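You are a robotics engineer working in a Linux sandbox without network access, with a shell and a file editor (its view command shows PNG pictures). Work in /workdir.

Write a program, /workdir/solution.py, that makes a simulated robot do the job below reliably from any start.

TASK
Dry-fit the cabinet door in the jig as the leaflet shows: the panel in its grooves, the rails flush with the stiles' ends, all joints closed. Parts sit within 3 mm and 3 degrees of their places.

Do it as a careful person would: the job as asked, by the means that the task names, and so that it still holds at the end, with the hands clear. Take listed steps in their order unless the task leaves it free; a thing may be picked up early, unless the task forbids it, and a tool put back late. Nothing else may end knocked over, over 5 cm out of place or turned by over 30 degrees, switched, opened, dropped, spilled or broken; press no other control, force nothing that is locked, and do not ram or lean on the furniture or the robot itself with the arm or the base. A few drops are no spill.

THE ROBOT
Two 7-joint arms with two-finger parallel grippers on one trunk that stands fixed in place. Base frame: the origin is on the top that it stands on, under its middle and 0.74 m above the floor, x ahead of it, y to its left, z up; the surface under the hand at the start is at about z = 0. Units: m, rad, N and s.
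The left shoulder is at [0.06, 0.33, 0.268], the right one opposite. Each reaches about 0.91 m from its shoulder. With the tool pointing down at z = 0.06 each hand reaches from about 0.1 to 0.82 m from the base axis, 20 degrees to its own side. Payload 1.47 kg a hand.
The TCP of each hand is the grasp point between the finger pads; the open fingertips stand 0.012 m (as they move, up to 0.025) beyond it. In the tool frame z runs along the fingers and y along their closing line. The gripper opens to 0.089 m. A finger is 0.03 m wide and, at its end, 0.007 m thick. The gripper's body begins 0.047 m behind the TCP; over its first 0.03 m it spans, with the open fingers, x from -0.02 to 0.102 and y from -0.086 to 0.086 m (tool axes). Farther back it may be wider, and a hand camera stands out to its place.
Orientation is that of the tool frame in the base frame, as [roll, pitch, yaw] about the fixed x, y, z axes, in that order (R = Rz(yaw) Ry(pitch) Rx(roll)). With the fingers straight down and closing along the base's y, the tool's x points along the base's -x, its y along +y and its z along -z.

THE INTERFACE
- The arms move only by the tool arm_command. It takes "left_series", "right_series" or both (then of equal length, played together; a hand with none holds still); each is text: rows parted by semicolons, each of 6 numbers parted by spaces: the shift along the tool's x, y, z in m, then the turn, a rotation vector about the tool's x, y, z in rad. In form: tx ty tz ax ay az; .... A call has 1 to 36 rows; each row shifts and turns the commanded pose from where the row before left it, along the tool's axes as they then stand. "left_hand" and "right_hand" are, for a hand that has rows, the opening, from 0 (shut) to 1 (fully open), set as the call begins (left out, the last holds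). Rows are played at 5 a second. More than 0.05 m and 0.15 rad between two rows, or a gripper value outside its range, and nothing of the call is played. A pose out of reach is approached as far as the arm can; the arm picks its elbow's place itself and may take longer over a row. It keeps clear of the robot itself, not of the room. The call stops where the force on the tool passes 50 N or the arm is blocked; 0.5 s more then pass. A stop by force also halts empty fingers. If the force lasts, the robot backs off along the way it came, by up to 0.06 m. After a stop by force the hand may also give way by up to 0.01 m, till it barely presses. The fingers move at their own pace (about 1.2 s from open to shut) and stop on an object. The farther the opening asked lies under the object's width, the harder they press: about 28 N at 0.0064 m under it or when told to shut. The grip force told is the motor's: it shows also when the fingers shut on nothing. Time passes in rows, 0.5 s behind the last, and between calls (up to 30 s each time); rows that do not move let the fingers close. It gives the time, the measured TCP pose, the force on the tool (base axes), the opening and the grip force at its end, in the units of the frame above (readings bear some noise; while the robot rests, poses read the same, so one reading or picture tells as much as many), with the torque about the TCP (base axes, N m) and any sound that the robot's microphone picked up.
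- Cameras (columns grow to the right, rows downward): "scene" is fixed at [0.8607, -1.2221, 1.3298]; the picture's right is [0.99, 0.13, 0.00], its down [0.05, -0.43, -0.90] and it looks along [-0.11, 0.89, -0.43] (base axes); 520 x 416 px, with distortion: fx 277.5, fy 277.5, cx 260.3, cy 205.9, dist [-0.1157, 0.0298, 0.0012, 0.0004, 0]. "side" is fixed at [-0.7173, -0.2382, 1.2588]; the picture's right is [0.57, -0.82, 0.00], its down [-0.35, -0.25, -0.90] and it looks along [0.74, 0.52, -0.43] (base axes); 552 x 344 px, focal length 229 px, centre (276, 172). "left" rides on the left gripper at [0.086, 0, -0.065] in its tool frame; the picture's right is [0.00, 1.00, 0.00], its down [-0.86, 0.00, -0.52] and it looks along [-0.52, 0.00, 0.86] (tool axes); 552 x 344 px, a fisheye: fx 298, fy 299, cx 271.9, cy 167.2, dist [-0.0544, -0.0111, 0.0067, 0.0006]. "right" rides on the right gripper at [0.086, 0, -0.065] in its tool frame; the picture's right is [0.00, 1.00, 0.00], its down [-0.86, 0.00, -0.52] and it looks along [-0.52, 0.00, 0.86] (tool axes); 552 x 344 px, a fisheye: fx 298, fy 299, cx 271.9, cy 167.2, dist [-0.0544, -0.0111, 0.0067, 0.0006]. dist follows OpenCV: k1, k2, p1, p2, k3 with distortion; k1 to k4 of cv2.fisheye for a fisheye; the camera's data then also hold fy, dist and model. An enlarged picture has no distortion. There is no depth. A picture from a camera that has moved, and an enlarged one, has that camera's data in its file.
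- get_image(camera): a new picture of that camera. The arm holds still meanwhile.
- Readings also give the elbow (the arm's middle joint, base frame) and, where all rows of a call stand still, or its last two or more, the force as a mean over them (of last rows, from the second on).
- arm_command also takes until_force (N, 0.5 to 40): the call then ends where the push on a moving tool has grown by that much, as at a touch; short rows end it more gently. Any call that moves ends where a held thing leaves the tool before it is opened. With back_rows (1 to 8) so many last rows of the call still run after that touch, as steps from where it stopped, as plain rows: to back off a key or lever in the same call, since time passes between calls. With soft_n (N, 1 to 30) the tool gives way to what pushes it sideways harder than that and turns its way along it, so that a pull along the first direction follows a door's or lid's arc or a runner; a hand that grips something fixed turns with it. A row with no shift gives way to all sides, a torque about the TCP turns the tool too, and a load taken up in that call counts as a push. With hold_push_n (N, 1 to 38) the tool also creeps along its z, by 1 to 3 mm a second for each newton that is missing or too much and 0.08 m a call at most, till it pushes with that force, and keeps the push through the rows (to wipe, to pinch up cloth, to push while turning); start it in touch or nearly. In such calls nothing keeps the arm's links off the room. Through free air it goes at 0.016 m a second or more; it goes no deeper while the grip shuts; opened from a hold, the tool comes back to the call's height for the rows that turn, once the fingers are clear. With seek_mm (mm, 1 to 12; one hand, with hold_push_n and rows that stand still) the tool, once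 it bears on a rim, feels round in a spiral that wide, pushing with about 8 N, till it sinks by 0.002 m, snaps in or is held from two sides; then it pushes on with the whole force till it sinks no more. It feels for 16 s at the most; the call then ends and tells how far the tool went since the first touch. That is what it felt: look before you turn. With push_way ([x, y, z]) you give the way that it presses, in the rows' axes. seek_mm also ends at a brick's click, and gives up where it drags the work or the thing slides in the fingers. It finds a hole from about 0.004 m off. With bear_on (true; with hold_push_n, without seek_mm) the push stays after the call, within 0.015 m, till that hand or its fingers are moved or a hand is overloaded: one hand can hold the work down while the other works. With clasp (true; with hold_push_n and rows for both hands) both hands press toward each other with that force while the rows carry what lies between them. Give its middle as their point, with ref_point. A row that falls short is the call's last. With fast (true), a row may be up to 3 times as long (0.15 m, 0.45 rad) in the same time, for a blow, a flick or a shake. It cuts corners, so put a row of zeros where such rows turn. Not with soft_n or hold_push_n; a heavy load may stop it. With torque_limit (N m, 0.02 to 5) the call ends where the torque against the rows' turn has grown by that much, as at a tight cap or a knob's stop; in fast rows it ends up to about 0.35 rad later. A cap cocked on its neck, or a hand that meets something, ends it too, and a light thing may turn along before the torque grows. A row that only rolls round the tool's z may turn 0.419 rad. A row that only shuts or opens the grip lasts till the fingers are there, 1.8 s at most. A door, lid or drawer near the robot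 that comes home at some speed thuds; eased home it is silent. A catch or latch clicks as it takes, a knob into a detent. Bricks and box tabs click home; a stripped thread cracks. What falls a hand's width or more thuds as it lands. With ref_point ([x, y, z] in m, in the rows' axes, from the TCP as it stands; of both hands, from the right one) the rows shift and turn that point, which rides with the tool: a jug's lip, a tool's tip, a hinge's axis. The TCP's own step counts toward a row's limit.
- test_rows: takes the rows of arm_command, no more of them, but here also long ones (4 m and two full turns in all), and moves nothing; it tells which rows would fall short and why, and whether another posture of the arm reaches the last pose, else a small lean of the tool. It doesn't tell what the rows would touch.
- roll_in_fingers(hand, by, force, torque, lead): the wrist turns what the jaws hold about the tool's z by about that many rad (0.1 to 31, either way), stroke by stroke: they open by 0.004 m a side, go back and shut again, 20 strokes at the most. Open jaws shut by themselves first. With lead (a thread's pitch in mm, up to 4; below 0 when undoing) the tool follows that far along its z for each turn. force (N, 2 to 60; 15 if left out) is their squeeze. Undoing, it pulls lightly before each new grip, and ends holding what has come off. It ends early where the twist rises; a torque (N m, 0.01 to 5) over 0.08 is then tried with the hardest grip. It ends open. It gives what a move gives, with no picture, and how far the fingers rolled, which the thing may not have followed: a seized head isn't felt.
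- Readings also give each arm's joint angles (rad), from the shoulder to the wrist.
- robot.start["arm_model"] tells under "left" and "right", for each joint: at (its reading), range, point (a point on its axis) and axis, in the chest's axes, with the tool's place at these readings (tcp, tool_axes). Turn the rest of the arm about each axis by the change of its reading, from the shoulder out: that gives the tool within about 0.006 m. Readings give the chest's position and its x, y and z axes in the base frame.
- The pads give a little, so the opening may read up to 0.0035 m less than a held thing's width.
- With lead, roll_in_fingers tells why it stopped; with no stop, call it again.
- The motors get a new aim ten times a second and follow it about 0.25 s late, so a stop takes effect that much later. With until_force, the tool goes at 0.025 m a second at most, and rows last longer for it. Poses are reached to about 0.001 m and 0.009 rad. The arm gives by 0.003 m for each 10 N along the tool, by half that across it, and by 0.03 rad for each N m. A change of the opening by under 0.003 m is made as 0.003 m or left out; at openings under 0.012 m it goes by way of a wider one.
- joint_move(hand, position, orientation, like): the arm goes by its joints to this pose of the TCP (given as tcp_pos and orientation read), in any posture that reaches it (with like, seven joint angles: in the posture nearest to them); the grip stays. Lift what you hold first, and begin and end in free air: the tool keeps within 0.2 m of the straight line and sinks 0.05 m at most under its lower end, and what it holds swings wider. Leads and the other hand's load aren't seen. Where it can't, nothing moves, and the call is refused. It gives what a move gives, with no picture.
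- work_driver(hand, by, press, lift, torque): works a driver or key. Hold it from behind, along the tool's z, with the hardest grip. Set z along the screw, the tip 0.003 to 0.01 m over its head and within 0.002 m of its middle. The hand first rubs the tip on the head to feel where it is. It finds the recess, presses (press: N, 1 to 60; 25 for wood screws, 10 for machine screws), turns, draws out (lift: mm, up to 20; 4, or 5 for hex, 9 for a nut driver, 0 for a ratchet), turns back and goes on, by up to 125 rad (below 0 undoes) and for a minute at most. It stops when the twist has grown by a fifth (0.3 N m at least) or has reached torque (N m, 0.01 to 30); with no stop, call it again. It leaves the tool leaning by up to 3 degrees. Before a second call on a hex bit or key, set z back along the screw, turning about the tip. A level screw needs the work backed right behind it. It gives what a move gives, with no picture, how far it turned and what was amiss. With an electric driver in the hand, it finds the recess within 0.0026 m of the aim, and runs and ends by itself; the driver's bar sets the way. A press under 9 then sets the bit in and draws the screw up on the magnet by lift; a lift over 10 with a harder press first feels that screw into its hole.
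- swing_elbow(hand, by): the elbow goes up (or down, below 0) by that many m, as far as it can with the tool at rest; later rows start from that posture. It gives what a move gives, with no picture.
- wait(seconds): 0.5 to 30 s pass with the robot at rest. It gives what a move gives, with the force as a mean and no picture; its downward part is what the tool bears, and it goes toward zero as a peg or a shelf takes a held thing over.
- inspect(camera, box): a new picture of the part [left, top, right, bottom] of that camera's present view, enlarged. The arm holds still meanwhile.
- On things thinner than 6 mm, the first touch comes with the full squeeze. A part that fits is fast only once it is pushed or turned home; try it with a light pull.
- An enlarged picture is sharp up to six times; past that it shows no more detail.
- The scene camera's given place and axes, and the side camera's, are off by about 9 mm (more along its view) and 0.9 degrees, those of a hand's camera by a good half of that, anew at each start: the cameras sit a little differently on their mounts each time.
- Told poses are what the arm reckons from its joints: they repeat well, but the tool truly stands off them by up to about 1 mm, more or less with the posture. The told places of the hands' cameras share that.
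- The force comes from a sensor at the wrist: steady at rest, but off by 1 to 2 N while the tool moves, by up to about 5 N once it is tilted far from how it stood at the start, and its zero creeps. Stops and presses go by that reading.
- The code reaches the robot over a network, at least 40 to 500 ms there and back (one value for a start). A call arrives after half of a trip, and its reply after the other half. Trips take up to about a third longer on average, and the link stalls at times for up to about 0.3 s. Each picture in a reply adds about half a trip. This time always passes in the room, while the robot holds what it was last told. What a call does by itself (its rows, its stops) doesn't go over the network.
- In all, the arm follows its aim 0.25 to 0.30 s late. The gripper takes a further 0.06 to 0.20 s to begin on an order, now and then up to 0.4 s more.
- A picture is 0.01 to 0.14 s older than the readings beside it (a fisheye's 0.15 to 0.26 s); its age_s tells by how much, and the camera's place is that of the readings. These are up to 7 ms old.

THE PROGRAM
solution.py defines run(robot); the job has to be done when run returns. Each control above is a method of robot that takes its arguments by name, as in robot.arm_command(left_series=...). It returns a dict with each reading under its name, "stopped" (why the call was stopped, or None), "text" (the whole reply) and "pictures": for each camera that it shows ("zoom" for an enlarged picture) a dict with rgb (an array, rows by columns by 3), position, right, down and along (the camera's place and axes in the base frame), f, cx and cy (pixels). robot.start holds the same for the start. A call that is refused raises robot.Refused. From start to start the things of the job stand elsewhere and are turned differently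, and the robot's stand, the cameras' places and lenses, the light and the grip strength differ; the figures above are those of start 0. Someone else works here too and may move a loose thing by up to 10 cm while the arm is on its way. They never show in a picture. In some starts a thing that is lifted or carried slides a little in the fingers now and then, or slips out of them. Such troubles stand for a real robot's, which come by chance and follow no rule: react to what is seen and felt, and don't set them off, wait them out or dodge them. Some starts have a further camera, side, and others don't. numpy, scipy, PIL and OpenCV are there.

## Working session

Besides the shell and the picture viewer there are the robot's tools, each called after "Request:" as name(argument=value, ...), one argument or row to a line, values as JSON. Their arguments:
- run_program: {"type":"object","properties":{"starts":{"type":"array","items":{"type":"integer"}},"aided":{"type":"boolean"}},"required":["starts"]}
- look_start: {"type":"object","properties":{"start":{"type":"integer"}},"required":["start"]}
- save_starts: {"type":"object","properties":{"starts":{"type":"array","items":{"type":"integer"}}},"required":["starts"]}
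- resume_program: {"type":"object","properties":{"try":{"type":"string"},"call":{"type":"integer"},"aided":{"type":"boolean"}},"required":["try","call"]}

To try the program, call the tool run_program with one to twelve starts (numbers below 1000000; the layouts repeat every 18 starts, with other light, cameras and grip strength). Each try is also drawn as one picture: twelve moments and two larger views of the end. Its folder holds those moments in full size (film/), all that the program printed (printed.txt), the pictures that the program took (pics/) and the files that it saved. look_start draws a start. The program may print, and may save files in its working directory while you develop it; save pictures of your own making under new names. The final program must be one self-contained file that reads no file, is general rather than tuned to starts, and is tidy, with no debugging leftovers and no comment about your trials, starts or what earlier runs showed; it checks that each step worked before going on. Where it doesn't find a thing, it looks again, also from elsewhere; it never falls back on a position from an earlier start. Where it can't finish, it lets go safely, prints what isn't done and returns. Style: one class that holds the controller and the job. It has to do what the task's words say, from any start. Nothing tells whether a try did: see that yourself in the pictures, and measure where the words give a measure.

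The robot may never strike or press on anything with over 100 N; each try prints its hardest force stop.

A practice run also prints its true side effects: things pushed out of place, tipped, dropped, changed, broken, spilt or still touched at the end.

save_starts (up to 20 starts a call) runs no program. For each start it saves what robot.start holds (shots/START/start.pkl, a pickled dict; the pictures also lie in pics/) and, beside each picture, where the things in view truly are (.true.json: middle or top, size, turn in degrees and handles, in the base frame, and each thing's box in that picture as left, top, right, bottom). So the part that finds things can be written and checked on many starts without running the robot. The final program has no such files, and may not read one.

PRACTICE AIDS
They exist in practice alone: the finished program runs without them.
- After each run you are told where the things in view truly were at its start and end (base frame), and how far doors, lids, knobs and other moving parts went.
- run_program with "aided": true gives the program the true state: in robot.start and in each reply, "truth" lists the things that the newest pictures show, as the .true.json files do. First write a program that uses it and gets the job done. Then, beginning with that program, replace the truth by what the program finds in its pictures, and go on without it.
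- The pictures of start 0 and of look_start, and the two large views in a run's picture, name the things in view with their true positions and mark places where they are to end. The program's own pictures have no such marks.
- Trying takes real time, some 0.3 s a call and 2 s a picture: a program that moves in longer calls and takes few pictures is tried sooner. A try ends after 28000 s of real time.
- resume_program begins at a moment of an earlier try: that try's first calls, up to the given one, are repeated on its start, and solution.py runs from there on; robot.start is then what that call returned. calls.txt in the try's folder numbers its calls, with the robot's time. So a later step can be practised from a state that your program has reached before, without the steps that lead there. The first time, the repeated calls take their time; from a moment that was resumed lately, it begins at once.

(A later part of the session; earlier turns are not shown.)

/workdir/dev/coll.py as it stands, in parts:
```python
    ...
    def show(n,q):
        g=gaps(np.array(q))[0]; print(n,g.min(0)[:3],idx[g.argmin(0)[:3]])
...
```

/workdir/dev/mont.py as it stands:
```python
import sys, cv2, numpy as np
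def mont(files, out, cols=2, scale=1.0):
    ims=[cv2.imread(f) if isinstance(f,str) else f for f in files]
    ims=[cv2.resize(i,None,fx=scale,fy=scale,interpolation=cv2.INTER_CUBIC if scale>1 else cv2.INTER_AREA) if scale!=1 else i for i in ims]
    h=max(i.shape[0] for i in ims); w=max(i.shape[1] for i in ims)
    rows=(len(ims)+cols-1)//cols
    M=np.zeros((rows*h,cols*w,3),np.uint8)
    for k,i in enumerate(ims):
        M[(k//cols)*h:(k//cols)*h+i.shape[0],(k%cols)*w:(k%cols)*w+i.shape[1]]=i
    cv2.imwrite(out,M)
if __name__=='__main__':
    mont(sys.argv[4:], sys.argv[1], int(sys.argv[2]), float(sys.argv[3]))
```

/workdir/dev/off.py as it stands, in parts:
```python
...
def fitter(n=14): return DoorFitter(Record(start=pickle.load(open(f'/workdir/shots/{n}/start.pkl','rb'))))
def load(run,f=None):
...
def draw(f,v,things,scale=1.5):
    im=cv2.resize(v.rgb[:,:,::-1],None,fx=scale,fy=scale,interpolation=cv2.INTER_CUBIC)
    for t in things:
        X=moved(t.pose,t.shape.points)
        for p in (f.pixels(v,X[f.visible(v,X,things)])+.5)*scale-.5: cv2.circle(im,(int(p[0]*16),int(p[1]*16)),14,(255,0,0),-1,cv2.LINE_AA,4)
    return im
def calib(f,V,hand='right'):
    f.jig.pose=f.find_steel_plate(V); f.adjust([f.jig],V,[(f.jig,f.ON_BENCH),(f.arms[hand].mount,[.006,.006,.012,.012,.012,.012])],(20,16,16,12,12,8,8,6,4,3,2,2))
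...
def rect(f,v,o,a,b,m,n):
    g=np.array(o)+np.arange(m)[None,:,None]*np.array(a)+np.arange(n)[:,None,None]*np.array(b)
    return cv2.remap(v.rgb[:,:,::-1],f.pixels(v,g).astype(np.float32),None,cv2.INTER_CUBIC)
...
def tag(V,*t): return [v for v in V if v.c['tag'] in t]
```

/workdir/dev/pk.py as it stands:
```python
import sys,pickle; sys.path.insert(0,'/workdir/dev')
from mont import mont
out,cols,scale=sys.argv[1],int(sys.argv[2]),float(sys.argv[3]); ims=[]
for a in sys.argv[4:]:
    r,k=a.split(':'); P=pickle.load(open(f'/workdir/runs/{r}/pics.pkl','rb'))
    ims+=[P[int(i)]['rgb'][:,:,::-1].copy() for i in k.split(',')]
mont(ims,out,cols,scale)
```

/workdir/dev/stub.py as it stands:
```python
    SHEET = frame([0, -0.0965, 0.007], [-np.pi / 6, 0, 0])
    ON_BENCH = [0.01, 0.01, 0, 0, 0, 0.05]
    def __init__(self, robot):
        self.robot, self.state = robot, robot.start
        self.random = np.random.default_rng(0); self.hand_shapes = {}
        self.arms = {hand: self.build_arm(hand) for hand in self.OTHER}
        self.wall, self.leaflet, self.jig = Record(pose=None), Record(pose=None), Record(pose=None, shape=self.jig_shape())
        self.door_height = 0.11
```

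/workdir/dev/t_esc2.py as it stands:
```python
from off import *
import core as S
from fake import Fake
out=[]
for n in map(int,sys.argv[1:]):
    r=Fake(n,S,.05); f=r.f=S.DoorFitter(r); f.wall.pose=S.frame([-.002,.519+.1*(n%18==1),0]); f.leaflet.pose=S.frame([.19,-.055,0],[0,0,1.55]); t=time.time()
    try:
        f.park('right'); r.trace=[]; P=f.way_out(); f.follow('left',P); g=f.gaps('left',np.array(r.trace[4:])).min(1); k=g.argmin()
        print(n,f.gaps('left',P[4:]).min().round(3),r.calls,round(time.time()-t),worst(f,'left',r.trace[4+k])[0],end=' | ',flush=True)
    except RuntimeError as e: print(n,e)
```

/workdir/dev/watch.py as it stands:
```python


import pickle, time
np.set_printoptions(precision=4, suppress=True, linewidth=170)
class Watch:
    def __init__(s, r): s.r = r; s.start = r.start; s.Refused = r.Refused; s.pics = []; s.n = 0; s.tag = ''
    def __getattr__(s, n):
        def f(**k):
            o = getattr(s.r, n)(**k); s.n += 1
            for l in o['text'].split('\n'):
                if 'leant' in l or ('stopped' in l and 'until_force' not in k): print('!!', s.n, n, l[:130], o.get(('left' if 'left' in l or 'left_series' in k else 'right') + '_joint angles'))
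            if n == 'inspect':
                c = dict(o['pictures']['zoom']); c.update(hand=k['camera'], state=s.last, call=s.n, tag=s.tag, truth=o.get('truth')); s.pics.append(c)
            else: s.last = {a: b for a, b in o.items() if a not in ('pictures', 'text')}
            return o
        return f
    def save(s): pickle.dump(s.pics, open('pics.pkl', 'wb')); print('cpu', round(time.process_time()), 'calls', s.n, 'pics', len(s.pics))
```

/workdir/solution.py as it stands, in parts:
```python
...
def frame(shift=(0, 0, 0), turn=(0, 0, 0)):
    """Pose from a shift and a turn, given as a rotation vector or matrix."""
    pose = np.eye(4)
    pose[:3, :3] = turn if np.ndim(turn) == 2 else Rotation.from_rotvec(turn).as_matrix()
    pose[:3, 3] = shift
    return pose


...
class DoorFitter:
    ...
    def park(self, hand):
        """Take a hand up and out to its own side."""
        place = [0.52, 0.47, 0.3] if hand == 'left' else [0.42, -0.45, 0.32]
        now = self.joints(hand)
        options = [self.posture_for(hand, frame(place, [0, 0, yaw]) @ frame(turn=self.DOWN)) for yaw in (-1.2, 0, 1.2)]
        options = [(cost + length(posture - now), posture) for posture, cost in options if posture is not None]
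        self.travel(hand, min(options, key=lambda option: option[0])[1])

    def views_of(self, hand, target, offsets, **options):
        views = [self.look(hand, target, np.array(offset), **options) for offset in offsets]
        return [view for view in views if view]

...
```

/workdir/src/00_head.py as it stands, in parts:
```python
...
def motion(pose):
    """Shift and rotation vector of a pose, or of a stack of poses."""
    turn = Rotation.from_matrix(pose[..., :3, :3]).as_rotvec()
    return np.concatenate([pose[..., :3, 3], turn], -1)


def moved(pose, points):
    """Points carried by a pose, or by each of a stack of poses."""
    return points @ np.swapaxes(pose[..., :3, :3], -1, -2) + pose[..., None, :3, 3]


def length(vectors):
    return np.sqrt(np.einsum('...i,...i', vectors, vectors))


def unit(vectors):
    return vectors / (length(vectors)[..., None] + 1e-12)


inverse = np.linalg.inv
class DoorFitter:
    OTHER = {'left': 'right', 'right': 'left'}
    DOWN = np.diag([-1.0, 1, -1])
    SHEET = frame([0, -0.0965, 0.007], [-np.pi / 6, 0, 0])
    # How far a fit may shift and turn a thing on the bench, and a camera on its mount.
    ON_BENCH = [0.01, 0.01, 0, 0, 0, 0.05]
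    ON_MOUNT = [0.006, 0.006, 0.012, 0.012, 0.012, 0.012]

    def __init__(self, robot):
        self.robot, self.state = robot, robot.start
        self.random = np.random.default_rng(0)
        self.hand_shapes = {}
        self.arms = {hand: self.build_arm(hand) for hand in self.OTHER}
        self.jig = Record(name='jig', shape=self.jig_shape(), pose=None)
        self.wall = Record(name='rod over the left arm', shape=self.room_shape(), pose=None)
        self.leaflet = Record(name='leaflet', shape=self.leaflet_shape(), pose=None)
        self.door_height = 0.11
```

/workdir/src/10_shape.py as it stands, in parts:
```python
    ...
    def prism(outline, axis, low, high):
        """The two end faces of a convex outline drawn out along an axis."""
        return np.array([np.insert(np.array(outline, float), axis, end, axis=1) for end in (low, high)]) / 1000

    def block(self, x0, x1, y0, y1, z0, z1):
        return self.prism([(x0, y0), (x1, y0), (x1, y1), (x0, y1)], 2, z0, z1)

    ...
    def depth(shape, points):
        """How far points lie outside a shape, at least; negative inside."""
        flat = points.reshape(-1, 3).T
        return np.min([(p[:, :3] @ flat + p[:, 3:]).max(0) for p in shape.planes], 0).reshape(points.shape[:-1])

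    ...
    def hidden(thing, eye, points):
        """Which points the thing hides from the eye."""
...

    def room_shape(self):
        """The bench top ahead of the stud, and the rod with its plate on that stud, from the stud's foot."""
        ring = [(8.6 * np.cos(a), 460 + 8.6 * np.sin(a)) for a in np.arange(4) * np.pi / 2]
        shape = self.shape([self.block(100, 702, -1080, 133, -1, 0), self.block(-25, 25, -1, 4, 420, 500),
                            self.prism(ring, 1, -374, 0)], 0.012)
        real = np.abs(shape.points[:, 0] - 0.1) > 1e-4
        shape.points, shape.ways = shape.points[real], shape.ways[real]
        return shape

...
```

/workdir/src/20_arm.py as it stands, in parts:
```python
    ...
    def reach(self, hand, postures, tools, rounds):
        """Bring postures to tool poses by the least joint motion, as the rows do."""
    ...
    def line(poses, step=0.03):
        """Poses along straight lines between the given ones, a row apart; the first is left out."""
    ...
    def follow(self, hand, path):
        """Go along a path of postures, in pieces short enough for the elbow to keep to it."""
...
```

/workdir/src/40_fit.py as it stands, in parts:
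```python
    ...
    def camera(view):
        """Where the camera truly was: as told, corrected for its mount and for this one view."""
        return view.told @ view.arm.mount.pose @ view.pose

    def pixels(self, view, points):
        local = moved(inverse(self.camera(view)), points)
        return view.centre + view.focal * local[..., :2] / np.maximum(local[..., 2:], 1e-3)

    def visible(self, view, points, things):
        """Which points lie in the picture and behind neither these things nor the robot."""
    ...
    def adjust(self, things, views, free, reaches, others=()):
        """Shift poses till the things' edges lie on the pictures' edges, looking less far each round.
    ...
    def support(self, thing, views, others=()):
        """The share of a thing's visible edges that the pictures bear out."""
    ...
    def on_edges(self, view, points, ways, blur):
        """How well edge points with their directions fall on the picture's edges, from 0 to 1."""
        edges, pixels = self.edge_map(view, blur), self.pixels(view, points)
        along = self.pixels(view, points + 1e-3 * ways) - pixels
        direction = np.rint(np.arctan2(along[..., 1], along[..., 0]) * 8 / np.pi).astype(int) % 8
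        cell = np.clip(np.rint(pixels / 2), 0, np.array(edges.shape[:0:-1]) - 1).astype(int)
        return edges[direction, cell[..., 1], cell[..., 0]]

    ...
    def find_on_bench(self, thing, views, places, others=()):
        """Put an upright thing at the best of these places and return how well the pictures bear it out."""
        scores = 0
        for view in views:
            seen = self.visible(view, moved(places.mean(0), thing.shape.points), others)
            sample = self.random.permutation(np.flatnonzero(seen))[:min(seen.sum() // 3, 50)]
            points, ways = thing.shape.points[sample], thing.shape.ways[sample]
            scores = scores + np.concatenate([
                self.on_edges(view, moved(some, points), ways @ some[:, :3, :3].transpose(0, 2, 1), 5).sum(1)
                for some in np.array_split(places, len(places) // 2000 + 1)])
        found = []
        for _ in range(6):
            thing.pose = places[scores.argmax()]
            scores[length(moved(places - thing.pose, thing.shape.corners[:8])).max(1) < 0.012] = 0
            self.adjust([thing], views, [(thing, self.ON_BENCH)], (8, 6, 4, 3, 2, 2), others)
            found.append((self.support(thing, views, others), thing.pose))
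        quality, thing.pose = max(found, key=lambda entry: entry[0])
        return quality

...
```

```bash
cd /workdir
cat >> dev/off.py <<'E'
RUNS={n:f'018_start{n}' for n in (0,12)}|{n:f'019_start{n}' for n in (1,2,3,5,7,9,11,13)}|{n:f'020_start{n}' for n in (4,6,8,10,15,16,17,41)}
def ready(n):
    f,V=load(RUNS[n],fitter(n)); calib(f,tag(V,'jig')); L=tag(V,'jigleft')
    f.adjust([f.jig],L,[(f.arms['left'].mount,f.ON_MOUNT)],(20,16,16,12,12,8,8,6,4,3,2,2)); return f,V
E
cat > /tmp/t1.py <<'E'
from off import *
ims=[]
for n in sorted(RUNS):
    f,V=ready(n); R=tag(V,'rails'); print(n,len(R),len(tag(V,'jigleft')),round(f.support(f.jig,tag(V,'jig')),2),round(f.support(f.jig,tag(V,'jigleft')),2),(motion(f.arms['left'].mount.pose)*1000).round())
    im=rect(f,R[1],[.25,.08,.02],[0,.0016,0],[.0016,0,0],350,290); cv2.putText(im,str(n),(5,25),0,.8,(255,0,0),2); ims.append(im)
mont(ims,'view/a.png',5,1)
E
dev/py /tmp/t1.py
```

```text
0 4 4 0.84 0.78 [  5.  -2. -11.   0.  -9.   1.]
1 4 4 0.83 0.74 [ -5.  -4. -12.   0.  -4.   1.]
2 4 4 0.79 0.58 [  7.  -2.  11. -11.  -1.  -3.]
3 4 4 0.76 0.68 [ 2.  3.  3.  3.  9. 10.]
4 4 4 0.8 0.65 [ 1. -6. 15.  2.  0.  5.]
5 4 4 0.58 0.56 [ 2. -2. -2. -2. -0. 13.]
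6 4 4 0.78 0.74 [ 0. -4. -5. -7. 13. 11.]
7 4 4 0.79 0.65 [ 0. -5.  7. -2. -3. -3.]
8 4 4 0.8 0.8 [-4.  1. -6. -1. -3. -6.]
9 4 4 0.85 0.74 [-2.  0.  3.  4. -5. -3.]
10 4 4 0.53 0.52 [-3.  1. -7. -3. 11.  4.]
11 4 4 0.84 0.58 [ -3.  -3.   4. -11.  11.  -4.]
12 4 4 0.83 0.62 [-6.  1. -5.  6. 14. -2.]
13 4 4 0.81 0.61 [ 3. -6.  1. -7. -8.  7.]
15 4 4 0.8 0.73 [  5.   1.  -2.  -1. -11.   8.]
16 4 4 0.84 0.55 [-3. -1.  8. -4. -0. -1.]
17 4 4 0.79 0.78 [ 4. -2. -1.  3.  3.  3.]
41 4 4 0.82 0.67 [-6.  2. -6.  8.  7.  6.]
```

View /workdir/view/a.png

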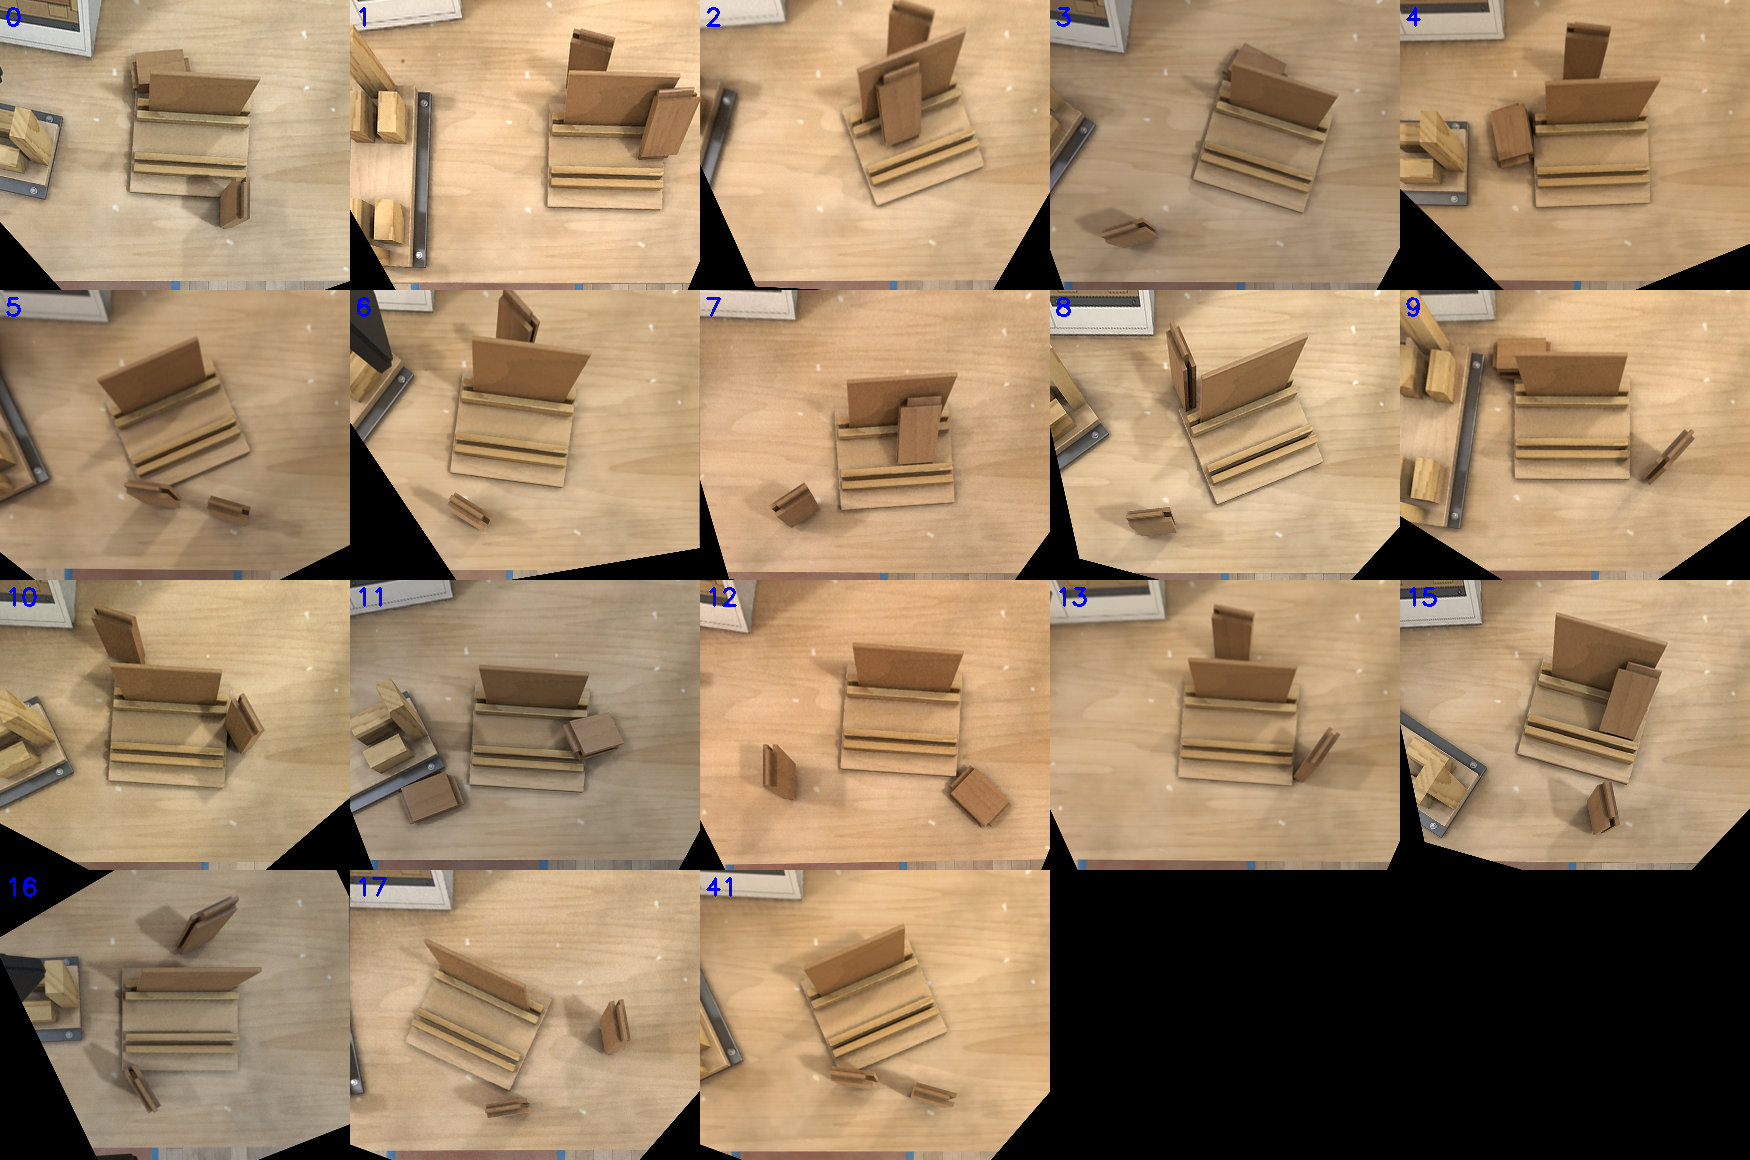

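```bash
cd /workdir && cat > dev/collect3.py <<'E'
def run(robot):
    if 'arm_model' not in robot.start: print('no arm model', list(robot.start)); return
    w = Watch(robot); f = DoorFitter(w)
    f.wall.pose = frame([-.001, .521, 0]); f.leaflet.pose = frame([.196, -.036, 0], [0, 0, np.radians(81)]); f.jig.pose = frame([.526, -.018, 0], [0, 0, np.radians(176)])
    try:
        w.tag = 'rail'; f.views_of('left', [.567, .222, .06], [(.14, .1, .25), (-.1, .14, .27), (0.02, 0, .3)], half_angle=.2)
        w.tag = 'rail2'; f.views_of('left', [.599, .528, .01], [(.15, -.15, .27), (-.12, .12, .3)], half_angle=.18)
        w.tag = 'panel'; f.views_of('left', [.424, .409, .06], [(.2, -.05, .25), (.05, .2, .28)], half_angle=.27)
        f.views_of('left', [.418, .337, .1], [(.1, -.12, .2)], half_angle=.12)
        f.park('left')
        w.tag = 'stile'; f.views_of('right', [.63, -.282, .04], [(.17, 0, .25), (.1, -.12, .25)], half_angle=.2)
    finally: w.save()
E
cat src/*.py dev/watch.py dev/collect3.py > solution.py; tail -2 runs/018_start12/calls.txt
```

```text
197 334.8 s arm_command
198 335.7 s swing_elbow
```

Request:
resume_program(
  try="018_start12",
  call=198,
  aided=true,
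)

```text
start 12: the program ran to its end; ended at 449 s after 59 calls; force stops 0; side effects: none; picture: runs/021_start12/film.png
truly, at the start (base frame, m): door jig middle [0.526, -0.018, 0.055], turned 176.0 degrees; grooved stile middle [0.524, -0.247, 0.038], turned -180.0 degrees; tenoned rail middle [0.567, 0.222, 0.047], turned 179.0 degrees; tenoned rail middle [0.599, 0.528, 0.01], turned -45.0 degrees; thin door panel middle [0.424, 0.409, 0.056], turned 85.0 degrees; grooved stile middle [0.524, -0.317, 0.038], turned -180.0 degrees; leaflet middle [0.196, -0.036, 0.133], turned 81.0 degrees; rail board middle [0.469, 0.405, 0.012], turned 85.0 degrees; stile board middle [0.524, -0.282, 0.011], turned 90.0 degrees
truly, at the end (base frame, m): door jig middle [0.526, -0.018, 0.055], turned 176.0 degrees; grooved stile middle [0.524, -0.247, 0.038], turned -180.0 degrees; tenoned rail middle [0.567, 0.222, 0.047], turned 179.0 degrees; tenoned rail middle [0.599, 0.528, 0.01], turned -45.0 degrees; thin door panel middle [0.424, 0.409, 0.056], turned 85.0 degrees; grooved stile middle [0.524, -0.317, 0.038], turned -180.0 degrees; stile board middle [0.524, -0.282, 0.011], turned 90.0 degrees; rail board middle [0.469, 0.405, 0.012], turned 85.0 degrees
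cpu 3 calls 59 pics 10
```

```bash
cd /workdir; python3 dev/pk.py view/a.png 3 1 021_start12:0,1,2,7,8,9
```

```text
(no output)
```

View /workdir/view/a.png

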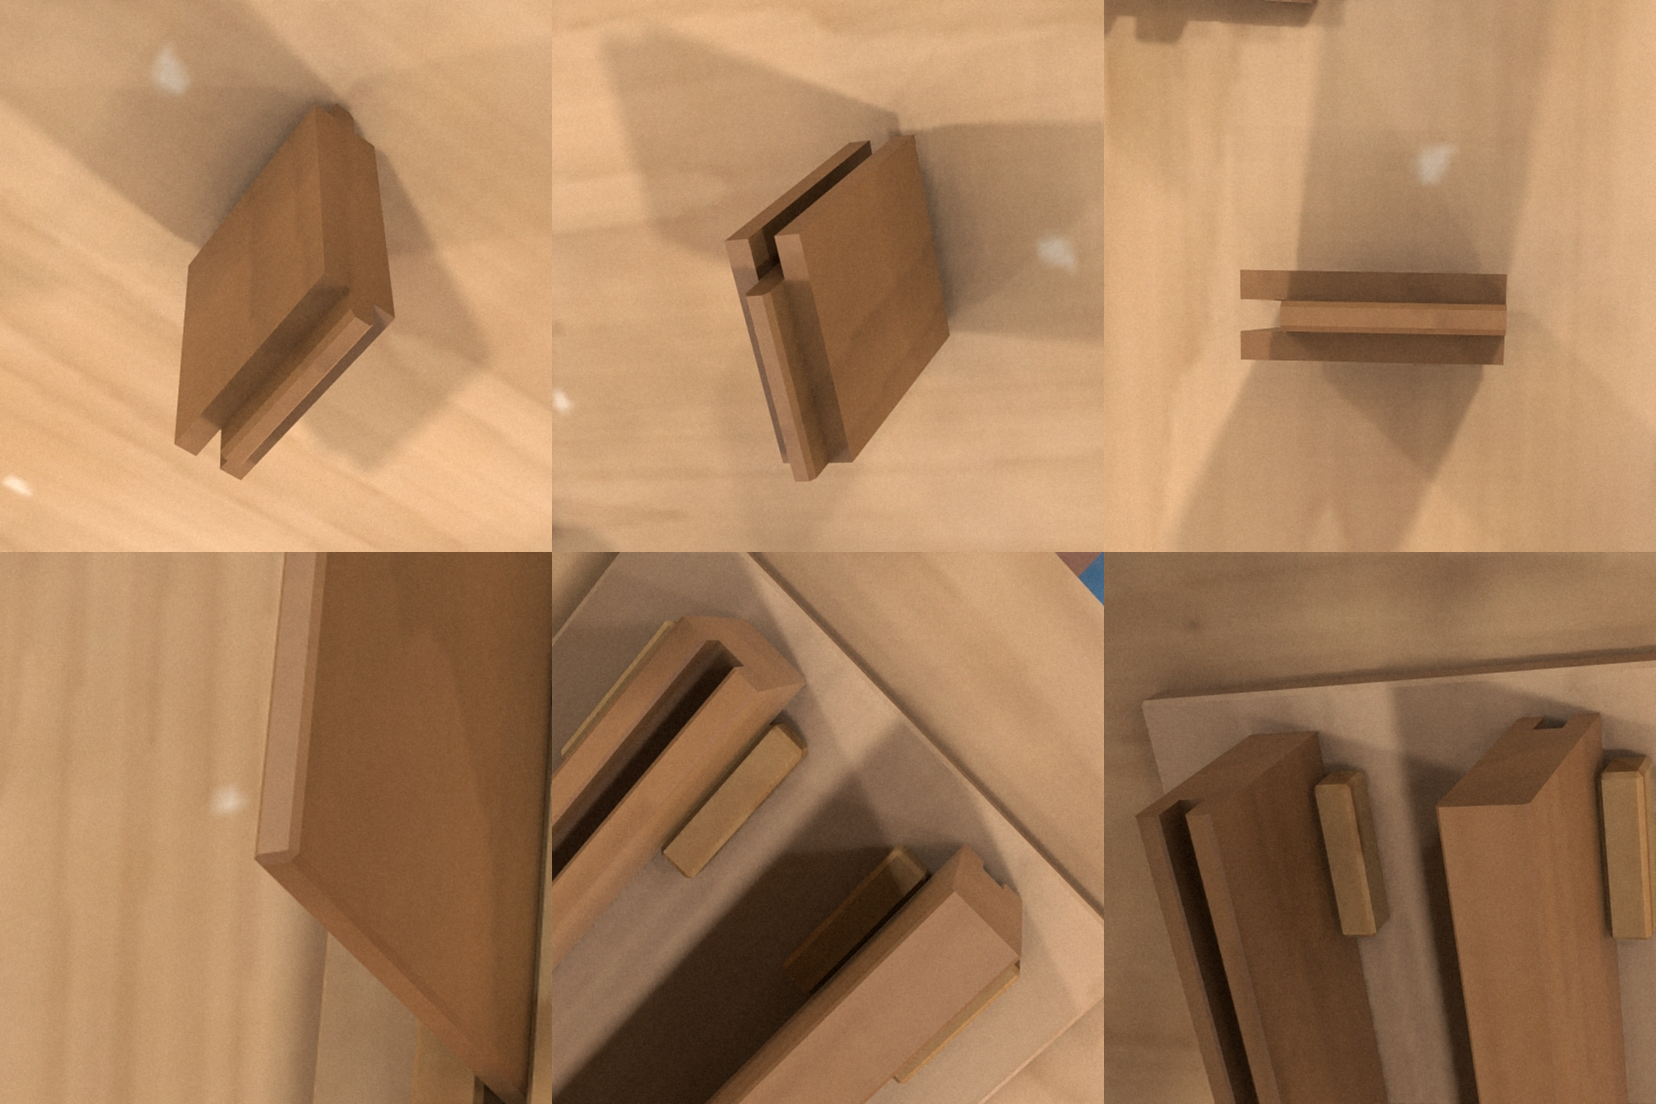

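```bash
cd /workdir; cat > /tmp/t1.py <<'E'
from off import *
f,V=ready(12); ims=[]
for v,P,z in ((tag(V,'rails')[1],frame([.469,.405,0],[0,0,np.radians(85)]),.023),(tag(V,'stiles')[3],frame([.524,-.282,0],[0,0,np.radians(180)]),.021)):
    im=rect(f,v,moved(P,np.array([[-.14,.1,z]]))[0],P[:3,0]/2500,-P[:3,1]/2500,700,500)
    for u in range(0,701,25): cv2.line(im,(u,245),(u,250+5*(u%125==100)),(255,0,0),1)
    for u in range(0,501,25): cv2.line(im,(345,u),(350+5*(u%125==0),u),(255,0,0),1)
    ims.append(im)
mont(ims,'view/a.png',2,1)
E
dev/py /tmp/t1.py
```

```text
(no output)
```

View /workdir/view/a.png

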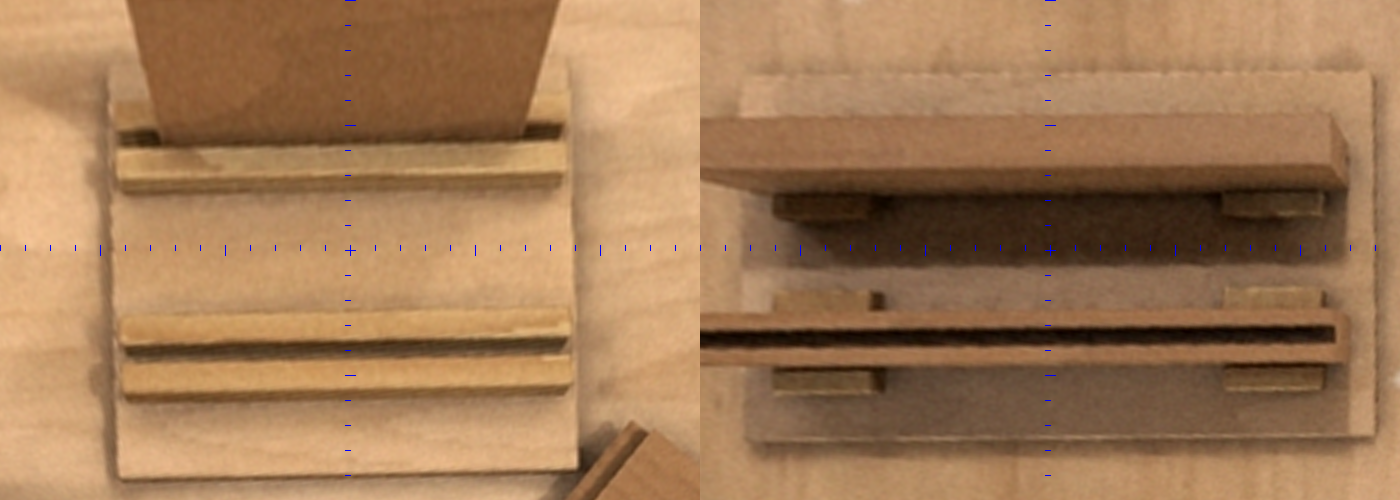

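```bash
cd /workdir && python3 - <<'E'
p='src/10_shape.py'; s=open(p).read()
s=s.replace('''    def room_shape(self):''','''    def board_shapes(self):
        """The two boards on which the parts were laid out; their slots run along x."""
        signs = (1, -1)
        cleats = [self.block(70 * a, 110 * a, y * b, (y + 9) * b, 9, 21) for a in signs for b in signs for y in (14.5, 46.5)]
        strips = [self.block(-90, 90, y * b, (y + 11.5) * b, 9, 23) for b in signs for y in (29.5, 49)]
        return (self.shape([self.block(-130, 130, -75, 75, 0, 9), *cleats], 0.006),
                self.shape([self.block(-95, 95, -85, 85, 0, 9), *strips], 0.006))

    def part_kinds(self):
        """The door's parts about their middles, standing as in the jig. A stile's groove is up, a rail's toward -x."""
        tenons = [(3.1, 45), (1.8, 47.3), (-1.8, 47.3), (-3.1, 45), (-3.1, -45), (-1.8, -47.3), (1.8, -47.3), (3.1, -45)]
        stile = [self.block(-120, 120, -9.5, 9.5, -28.5, 18.5)]
        rail = [self.block(-18.5, 28.5, -9.5, 9.5, -37.5, 37.5), self.prism(tenons, 0, -18.5, 28.5)]
        for b in (1, -1):
            stile.append(self.block(-120, 120, 3.55 * b, 9.5 * b, 18.5, 28.5))
            rail.append(self.block(-28.5, -18.5, 3.55 * b, 9.5 * b, -37.5, 37.5))
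        panel = [self.block(-71.7, 71.7, -2.7, 2.7, -46.7, 46.7)]
        same, about_x, about_y, about_z = [frame(turn=turn) for turn in np.pi * np.eye(4, 3, -1)]
        kinds = []
        for name, prisms, size, alike, turned in (('stile', stile, (240, 19, 57), [same, about_z], [same, about_x]),
                                                  ('rail', rail, (57, 19, 75), [same, about_x], [same, about_z]),
                                                  ('panel', panel, (144, 6, 94), [same, about_x, about_y, about_z], [same])):
            shape, size = self.shape(prisms), np.array(size) / 1000
            marks = [np.linspace(-half, half, 2 * int(half / 0.016) + 3)[1::2] for half in shape.high]
            shape.filling = np.array(list(itertools.product(*marks)))
            kinds.append(Record(name=name, shape=shape, size=size, alike=alike, turned=turned))
        return kinds

    def room_shape(self):''')
open(p,'w').write(s)
p='src/00_head.py'; s=open(p).read()
s+='''        self.boards = {hand: Record(shape=shape, pose=None) for hand, shape in zip(('right', 'left'), self.board_shapes())}
        self.stile, self.rail, self.panel = self.part_kinds()
        self.loose, self.fitted = [], []
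'''
open(p,'w').write(s)
E
cat > src/45_find.py <<'E'

    # ------------------------------------------------------------------ finding the parts

    def things(self, *but):
        """Everything known to stand on the bench."""
        things = [self.jig, self.leaflet, *self.boards.values(), *self.loose, *self.fitted]
        return [thing for thing in things if thing.pose is not None and not any(thing is other for other in but)]

    def sight_lines(self, view):
        """The straight edges of a picture: their ends in pixels, and the rays through these."""
        grey = np.uint8(np.clip(150 + 130 * (view.tone[..., 1] - np.median(view.tone[..., 1])), 0, 255))
        ends = cv2.createLineSegmentDetector(quant=1.0).detect(grey)[0].reshape(-1, 2, 2)
        ends = ends[np.argsort(-length(ends[:, 1] - ends[:, 0]))[:260]]
        rays = np.dstack([(ends - view.centre) / view.focal, np.ones((len(ends), 2))])
        return ends, rays @ self.camera(view)[:3, :3].T

    def edges_in_space(self, views):
        """Straight edges over the bench that two pictures agree on, best first: [edge, end, 3]."""
        found = []
        for (a, (_, rays)), (b, (ends, far)) in itertools.permutations([(v, self.sight_lines(v)) for v in views], 2):
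            eye, planes = self.camera(a)[:3, 3], unit(np.cross(far[:, 0], far[:, 1]))
            ranges = planes @ (self.camera(b)[:3, 3] - eye) / (rays @ planes.T + 1e-12)
            heights = eye[2] + ranges * rays[..., 2:]
            crossing = np.abs(unit(np.cross(rays[:, 0], rays[:, 1])) @ planes.T) < 0.985
            i, j = np.nonzero(crossing & np.all((heights > -0.003) & (heights < 0.17), 1))
            edges, span = eye + ranges[i, :, j, None] * rays[i], ends[j, 1:] - ends[j, :1]
            low, high = np.sort(np.sum((self.pixels(b, edges) - ends[j, :1]) * span, 2) / length(span) ** 2).T
            shared = (np.minimum(high, 1) - np.maximum(low, 0)) / (np.maximum(high, 1) - np.minimum(low, 0))
            found.append(np.c_[edges.reshape(-1, 6), shared][shared > 0.4])
        found = np.vstack(found)
        edges = found[:, :6].reshape(-1, 2, 3)
        points, ways = np.linspace(edges[:, 0], edges[:, 1], 7)[1:-1], unit(edges[:, 1] - edges[:, 0])
        scores = found[:, 6] + sum(np.minimum(2 * self.on_edges(view, points, ways, 2), 1).mean(0) ** 2 for view in views)
        return edges[np.argsort(-scores)[:3000]]

    @staticmethod
    def corners(edges):
        """Where two edges meet at a right angle: the corner, its three directions and how far both edges reach."""
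        middles, ways, spans = edges.mean(1), unit(edges[:, 1] - edges[:, 0]), length(edges[:, 1] - edges[:, 0])
        i, j = np.nonzero((np.abs(ways @ ways.T) < 0.12) & (spans[:, None] > spans) & (cdist(middles, middles) < 0.2))
        apart = middles[j] - middles[i]
        first, second = -np.sum(apart * ways[i], 1), np.sum(apart * ways[j], 1)
        u, v = ways[i] * np.sign(first)[:, None], ways[j] * np.sign(second)[:, None]
        w = unit(np.cross(u, v))
        middle, half = np.abs(np.c_[first, second]), np.c_[spans[i], spans[j]] / 2
        meet = (np.abs(np.sum(apart * w, 1)) < 0.003) & np.all((middle - half > -0.004) & (middle - half < 0.03), 1)
        return (middles[i] - middle[:, :1] * u)[meet], np.stack([u, np.cross(w, u), w], 2)[meet], (middle + half)[meet]

    def guesses(self, kind, corners, views):
        """Poses that put a part's corner on one of these corners, the likeliest distinct ones."""
        origins, ways, spans = corners
        poses = []
        for order, side in itertools.product(itertools.permutations(range(3)), (1, -1)):
            size = kind.size[list(order)]
            fits = np.all((spans < size[:2] + 0.005) & (spans > 0.3 * size[:2]), 1)
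            some = np.tile(np.eye(4), (fits.sum(), 1, 1))
            some[:, :3, order] = ways[fits]
            some[:, :3, 1] *= np.linalg.det(some)[:, None]
            some[:, :3, 3] = origins[fits] + ways[fits] @ (size * [1, 1, side] / 2)
            poses.append(some)
        poses = np.concatenate(poses)
        poses = poses[poses[:, 2, 3] - np.abs(poses[:, 2, :3]) @ kind.size / 2 > -0.006]
        cells = np.c_[poses[:, :3, 3] / 0.003, np.abs(poses[:, :3, :3]).reshape(-1, 9) / 0.08].round()
        poses = poses[np.unique(cells, axis=0, return_index=True)[1]]
        signs = np.array([np.roll([along, a, b], axis) for axis in range(3) for a in (1, -1) for b in (1, -1)
                          for along in ((-0.75, -0.25, 0.25, 0.75) if axis != 1 else (0,))])
        points, faces = moved(poses, signs * kind.size / 2), np.trunc(signs)
        along = (faces == 0) @ poses[:, :3, :3].transpose(0, 2, 1)
        scores = 0
        for view in views:
            eyes = moved(inverse(poses), self.camera(view)[None, :3, 3])
            seen = np.any(eyes * faces > kind.size / 2, 2)
            scores = scores + (seen * self.on_edges(view, points, along, 2)).sum(1) / seen.sum(1)
        chosen = []
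        while len(chosen) < 8 and scores.max(initial=0) > 0:
            chosen.append(poses[scores.argmax()])
            scores[np.abs(moved(inverse(chosen[-1]), points) / (kind.size / 2 + 0.005)).max((1, 2)) < 1] = 0
        return chosen

    def redness(self, part, views, others):
        """The share of a part's visible bulk that is redder than the bench, as the door's wood is."""
        points, votes = moved(part.pose, part.shape.filling), [np.zeros(1)]
        for view in views:
            column, row = np.rint(self.pixels(view, points[self.visible(view, points, others)])).astype(int).T
            red = cv2.blur(view.tone[..., 0] - view.tone[..., 1], (5, 5))
            votes.append(np.clip((red[row, column] - np.median(red[::8, ::8])) / 0.04, 0, 1))
        return np.concatenate(votes).mean()

    def settle(self, part, views, others, reaches=(5, 4, 3, 3, 2, 2)):
        """Fit a loose part with its groove either way, and keep the better fit."""
        fits, guess = [], part.pose
        for turn in part.kind.turned:
            part.pose = guess @ turn
            self.adjust([part], views, [(part, self.LOOSE)], reaches, others)
            fits.append((self.support(part, views, others), part.pose))
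        part.quality, part.pose = max(fits, key=lambda fit: fit[0])
        part.quality *= 0.4 + 0.6 * self.redness(part, views, others)

    def room_between(self, shape, poses, things):
        """The least gap between a shape, at any of these poses, and the things; negative where they overlap."""
        least, poses = 0.05, np.reshape(poses, (-1, 4, 4))
        for thing in things:
            into = inverse(thing.pose) @ poses
            for solid, points in ((thing.shape, moved(into, shape.points)), (shape, moved(inverse(into), thing.shape.points))):
                near = np.all((points > solid.low - 0.02) & (points < solid.high + 0.02), -1)
                least = self.depth(solid, points[near]).min(initial=least)
        return least

    def find_parts(self, views, wanted):
        """Add to the loose parts those of the wanted kinds that the pictures show."""
        edges = self.edges_in_space(views)
        for kind in wanted:
            for thing in self.things():
                edges = edges[self.depth(thing.shape, moved(inverse(thing.pose), edges)).max(1) > 0.0025]
            best = Record(quality=0.25, pose=None)
            for pose in self.guesses(kind, self.corners(edges[:900]), views):
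                part = Record(kind=kind, shape=kind.shape, pose=pose)
                if self.room_between(part.shape, pose, self.things()) > -0.005:
                    self.settle(part, views, self.things())
                    best = part if part.quality > best.quality else best
            if best.pose is not None:
                self.loose.append(best)

    def find_board(self, hand, views):
        board, side = self.boards[hand], np.arange(0.1, 0.58, 0.007) * (1 if hand == 'left' else -1)
        places = self.places(np.arange(0.38, 0.62, 0.007), side, np.arange(0, np.pi, 0.06))
        return self.find_on_bench(board, views, places, self.things(board))
E
python3 - <<'E'
p='/workdir/src/00_head.py'; s=open(p).read()
s=s.replace("    ON_MOUNT =","    LOOSE = [0.005, 0.005, 0.005, 0.1, 0.1, 0.1]\n    ON_MOUNT =")
open(p,'w').write(s)
p='/workdir/src/40_fit.py'; s=open(p).read()
s=s.replace("""            seen = self.visible(view, moved(places.mean(0), thing.shape.points), others)
""","""            seen = self.visible(view, moved(places.mean(0), thing.shape.points), others) & on_top
""").replace("""        scores = 0
        for view in views:
            seen = self.visible(view, moved(places""","""        on_top = ~self.hidden(Record(shape=thing.shape, pose=np.eye(4)), [0, 0, 9], thing.shape.points)
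        scores = 0
        for view in views:
            seen = self.visible(view, moved(places""")
open(p,'w').write(s)
E
cat > dev/t_find.py <<'E'
from off import *
np.set_printoptions(precision=3,suppress=True,linewidth=200)
for n in map(int,sys.argv[1:]):
    f,V=ready(n); t=time.time(); S,R=tag(V,'stiles'),tag(V,'rails')
    f.find_on_bench(f.leaflet,tag(V,'leaf'),f.places(np.arange(.12,.27,.006),np.arange(-.13,.13,.008),np.arange(1.25,1.9,.03)),[f.jig]); t=time.time()
    b=[f.find_board('right',S),f.find_board('left',R)]; t1=time.time()
    f.find_parts(S,[f.stile]*2); f.find_parts(R,[f.panel,f.rail,f.rail])
    print(n,'boards',np.array(b),round(t1-t),round(time.time()-t1),'s',*[f'{p.kind.name[0]} {p.quality:.2f} {p.pose[:3,3]}' for p in f.loose],flush=True)
    pickle.dump(dict(jig=f.jig.pose,leaf=f.leaflet.pose,boards={h:b.pose for h,b in f.boards.items()},parts=[(p.kind.name,p.pose) for p in f.loose]),open(f'/tmp/scene{n}.pkl','wb'))
    cv2.imwrite(f'/tmp/s{n}.png',draw(f,S[1],f.things(),1)); cv2.imwrite(f'/tmp/r{n}.png',draw(f,R[3],f.things(),1))
E
(timeout 500 dev/py dev/t_find.py 0 1 2 3 4 5 6 7 8 >/tmp/o1 2>&1) & timeout 500 dev/py dev/t_find.py 9 10 11 12 13 15 16 17 41; wait; cat /tmp/o1
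```

```text
9 boards [0.643 0.551] 6 2 s s 0.37 [ 0.526 -0.291  0.093] s 0.34 [ 0.296 -0.047  0.124] p 0.83 [0.418 0.355 0.056] r 0.77 [0.532 0.494 0.046] r 0.72 [0.357 0.275 0.016]
10 boards [0.614 0.623] 5 2 s p 0.81 [0.442 0.352 0.056] r 0.75 [0.495 0.461 0.048] r 0.62 [0.363 0.279 0.054]
11 boards [0.6   0.554] 6 2 s s 0.54 [ 0.505 -0.298  0.051] s 0.27 [ 0.217 -0.166  0.013] p 0.69 [0.45  0.37  0.057] r 0.65 [0.5   0.469 0.023] r 0.65 [0.596 0.204 0.01 ]
12 boards [0.557 0.575] 5 2 s s 0.37 [ 0.526 -0.329  0.06 ] s 0.29 [ 0.266 -0.129  0.037] p 0.76 [0.424 0.406 0.058] r 0.73 [0.57  0.222 0.05 ] r 0.52 [0.597 0.53  0.014]
13 boards [0.573 0.504] 5 2 s p 0.71 [0.439 0.384 0.055] r 0.69 [0.544 0.493 0.047] r 0.67 [0.364 0.37  0.047]
15 boards [0.6   0.547] 6 3 s s 0.85 [ 0.483 -0.373  0.037] s 0.28 [ 0.261 -0.078  0.118] p 0.76 [0.417 0.392 0.056] r 0.83 [0.466 0.434 0.043] r 0.74 [0.626 0.395 0.048]
16 boards [0.665 0.56 ] 6 2 s p 0.58 [0.441 0.37  0.069] r 0.73 [0.359 0.393 0.046] r 0.67 [0.59  0.302 0.047]
17 boards [0.596 0.583] 6 2 s s 0.41 [ 0.414 -0.204  0.046] s 0.27 [ 0.544 -0.016  0.171] p 0.81 [0.444 0.301 0.056] r 0.75 [0.513 0.495 0.047] r 0.51 [0.287 0.171 0.075]
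41 boards [0.672 0.541] 6 3 s s 0.79 [ 0.436 -0.205  0.008] s 0.77 [ 0.512 -0.34   0.037] p 0.84 [0.421 0.339 0.054] r 0.70 [0.587 0.335 0.049] r 0.67 [0.613 0.447 0.039]
0 boards [0.643 0.579] 6 2 s s 0.50 [ 0.505 -0.231  0.043] s 0.39 [ 0.497 -0.229  0.083] p 0.85 [0.429 0.389 0.057] r 0.80 [0.584 0.444 0.047] r 0.70 [0.361 0.337 0.017]
1 boards [0.698 0.518] 5 2 s s 0.85 [ 0.508 -0.056  0.028] s 0.45 [ 0.51  -0.076  0.04 ] p 0.39 [0.393 0.495 0.045] r 0.79 [0.474 0.571 0.052] r 0.32 [0.381 0.455 0.048]
2 boards [0.638 0.493] 6 2 s s 0.84 [ 0.46  -0.32   0.037] s 0.67 [ 0.525 -0.194  0.032] p 0.70 [0.416 0.404 0.055] r 0.66 [0.449 0.395 0.05 ] r 0.62 [0.349 0.407 0.045]
3 boards [0.538 0.567] 5 2 s s 0.50 [ 0.504 -0.281  0.042] s 0.39 [ 0.513 -0.234  0.041] p 0.78 [0.436 0.436 0.056] r 0.79 [0.628 0.221 0.048] r 0.52 [0.36  0.408 0.015]
4 boards [0.619 0.549] 5 3 s s 0.85 [ 0.516 -0.336  0.036] s 0.73 [ 0.452 -0.172  0.028] p 0.75 [0.444 0.385 0.055] r 0.73 [0.367 0.37  0.047] r 0.65 [0.463 0.26  0.014]
5 boards [0.539 0.49 ] 6 3 s s 0.72 [ 0.512 -0.34   0.033] s 0.62 [ 0.437 -0.202  0.006] p 0.68 [0.42  0.343 0.054] r 0.66 [0.584 0.336 0.047] r 0.58 [0.61  0.446 0.045]
6 boards [0.636 0.581] 6 3 s s 0.81 [ 0.505 -0.345  0.036] s 0.32 [ 0.24  -0.085  0.042] p 0.80 [0.42  0.349 0.056] r 0.77 [0.613 0.274 0.047] r 0.57 [0.358 0.338 0.043]
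7 boards [0.661 0.527] 6 2 s s 0.30 [ 0.247 -0.07   0.049] p 0.78 [0.458 0.389 0.053] r 0.80 [0.492 0.422 0.04 ] r 0.73 [0.604 0.241 0.047]
8 boards [0.684 0.587] 6 2 s s 0.78 [ 0.541 -0.356  0.03 ] p 0.83 [0.433 0.386 0.056] r 0.82 [0.407 0.293 0.048] r 0.79 [0.629 0.251 0.047]
```

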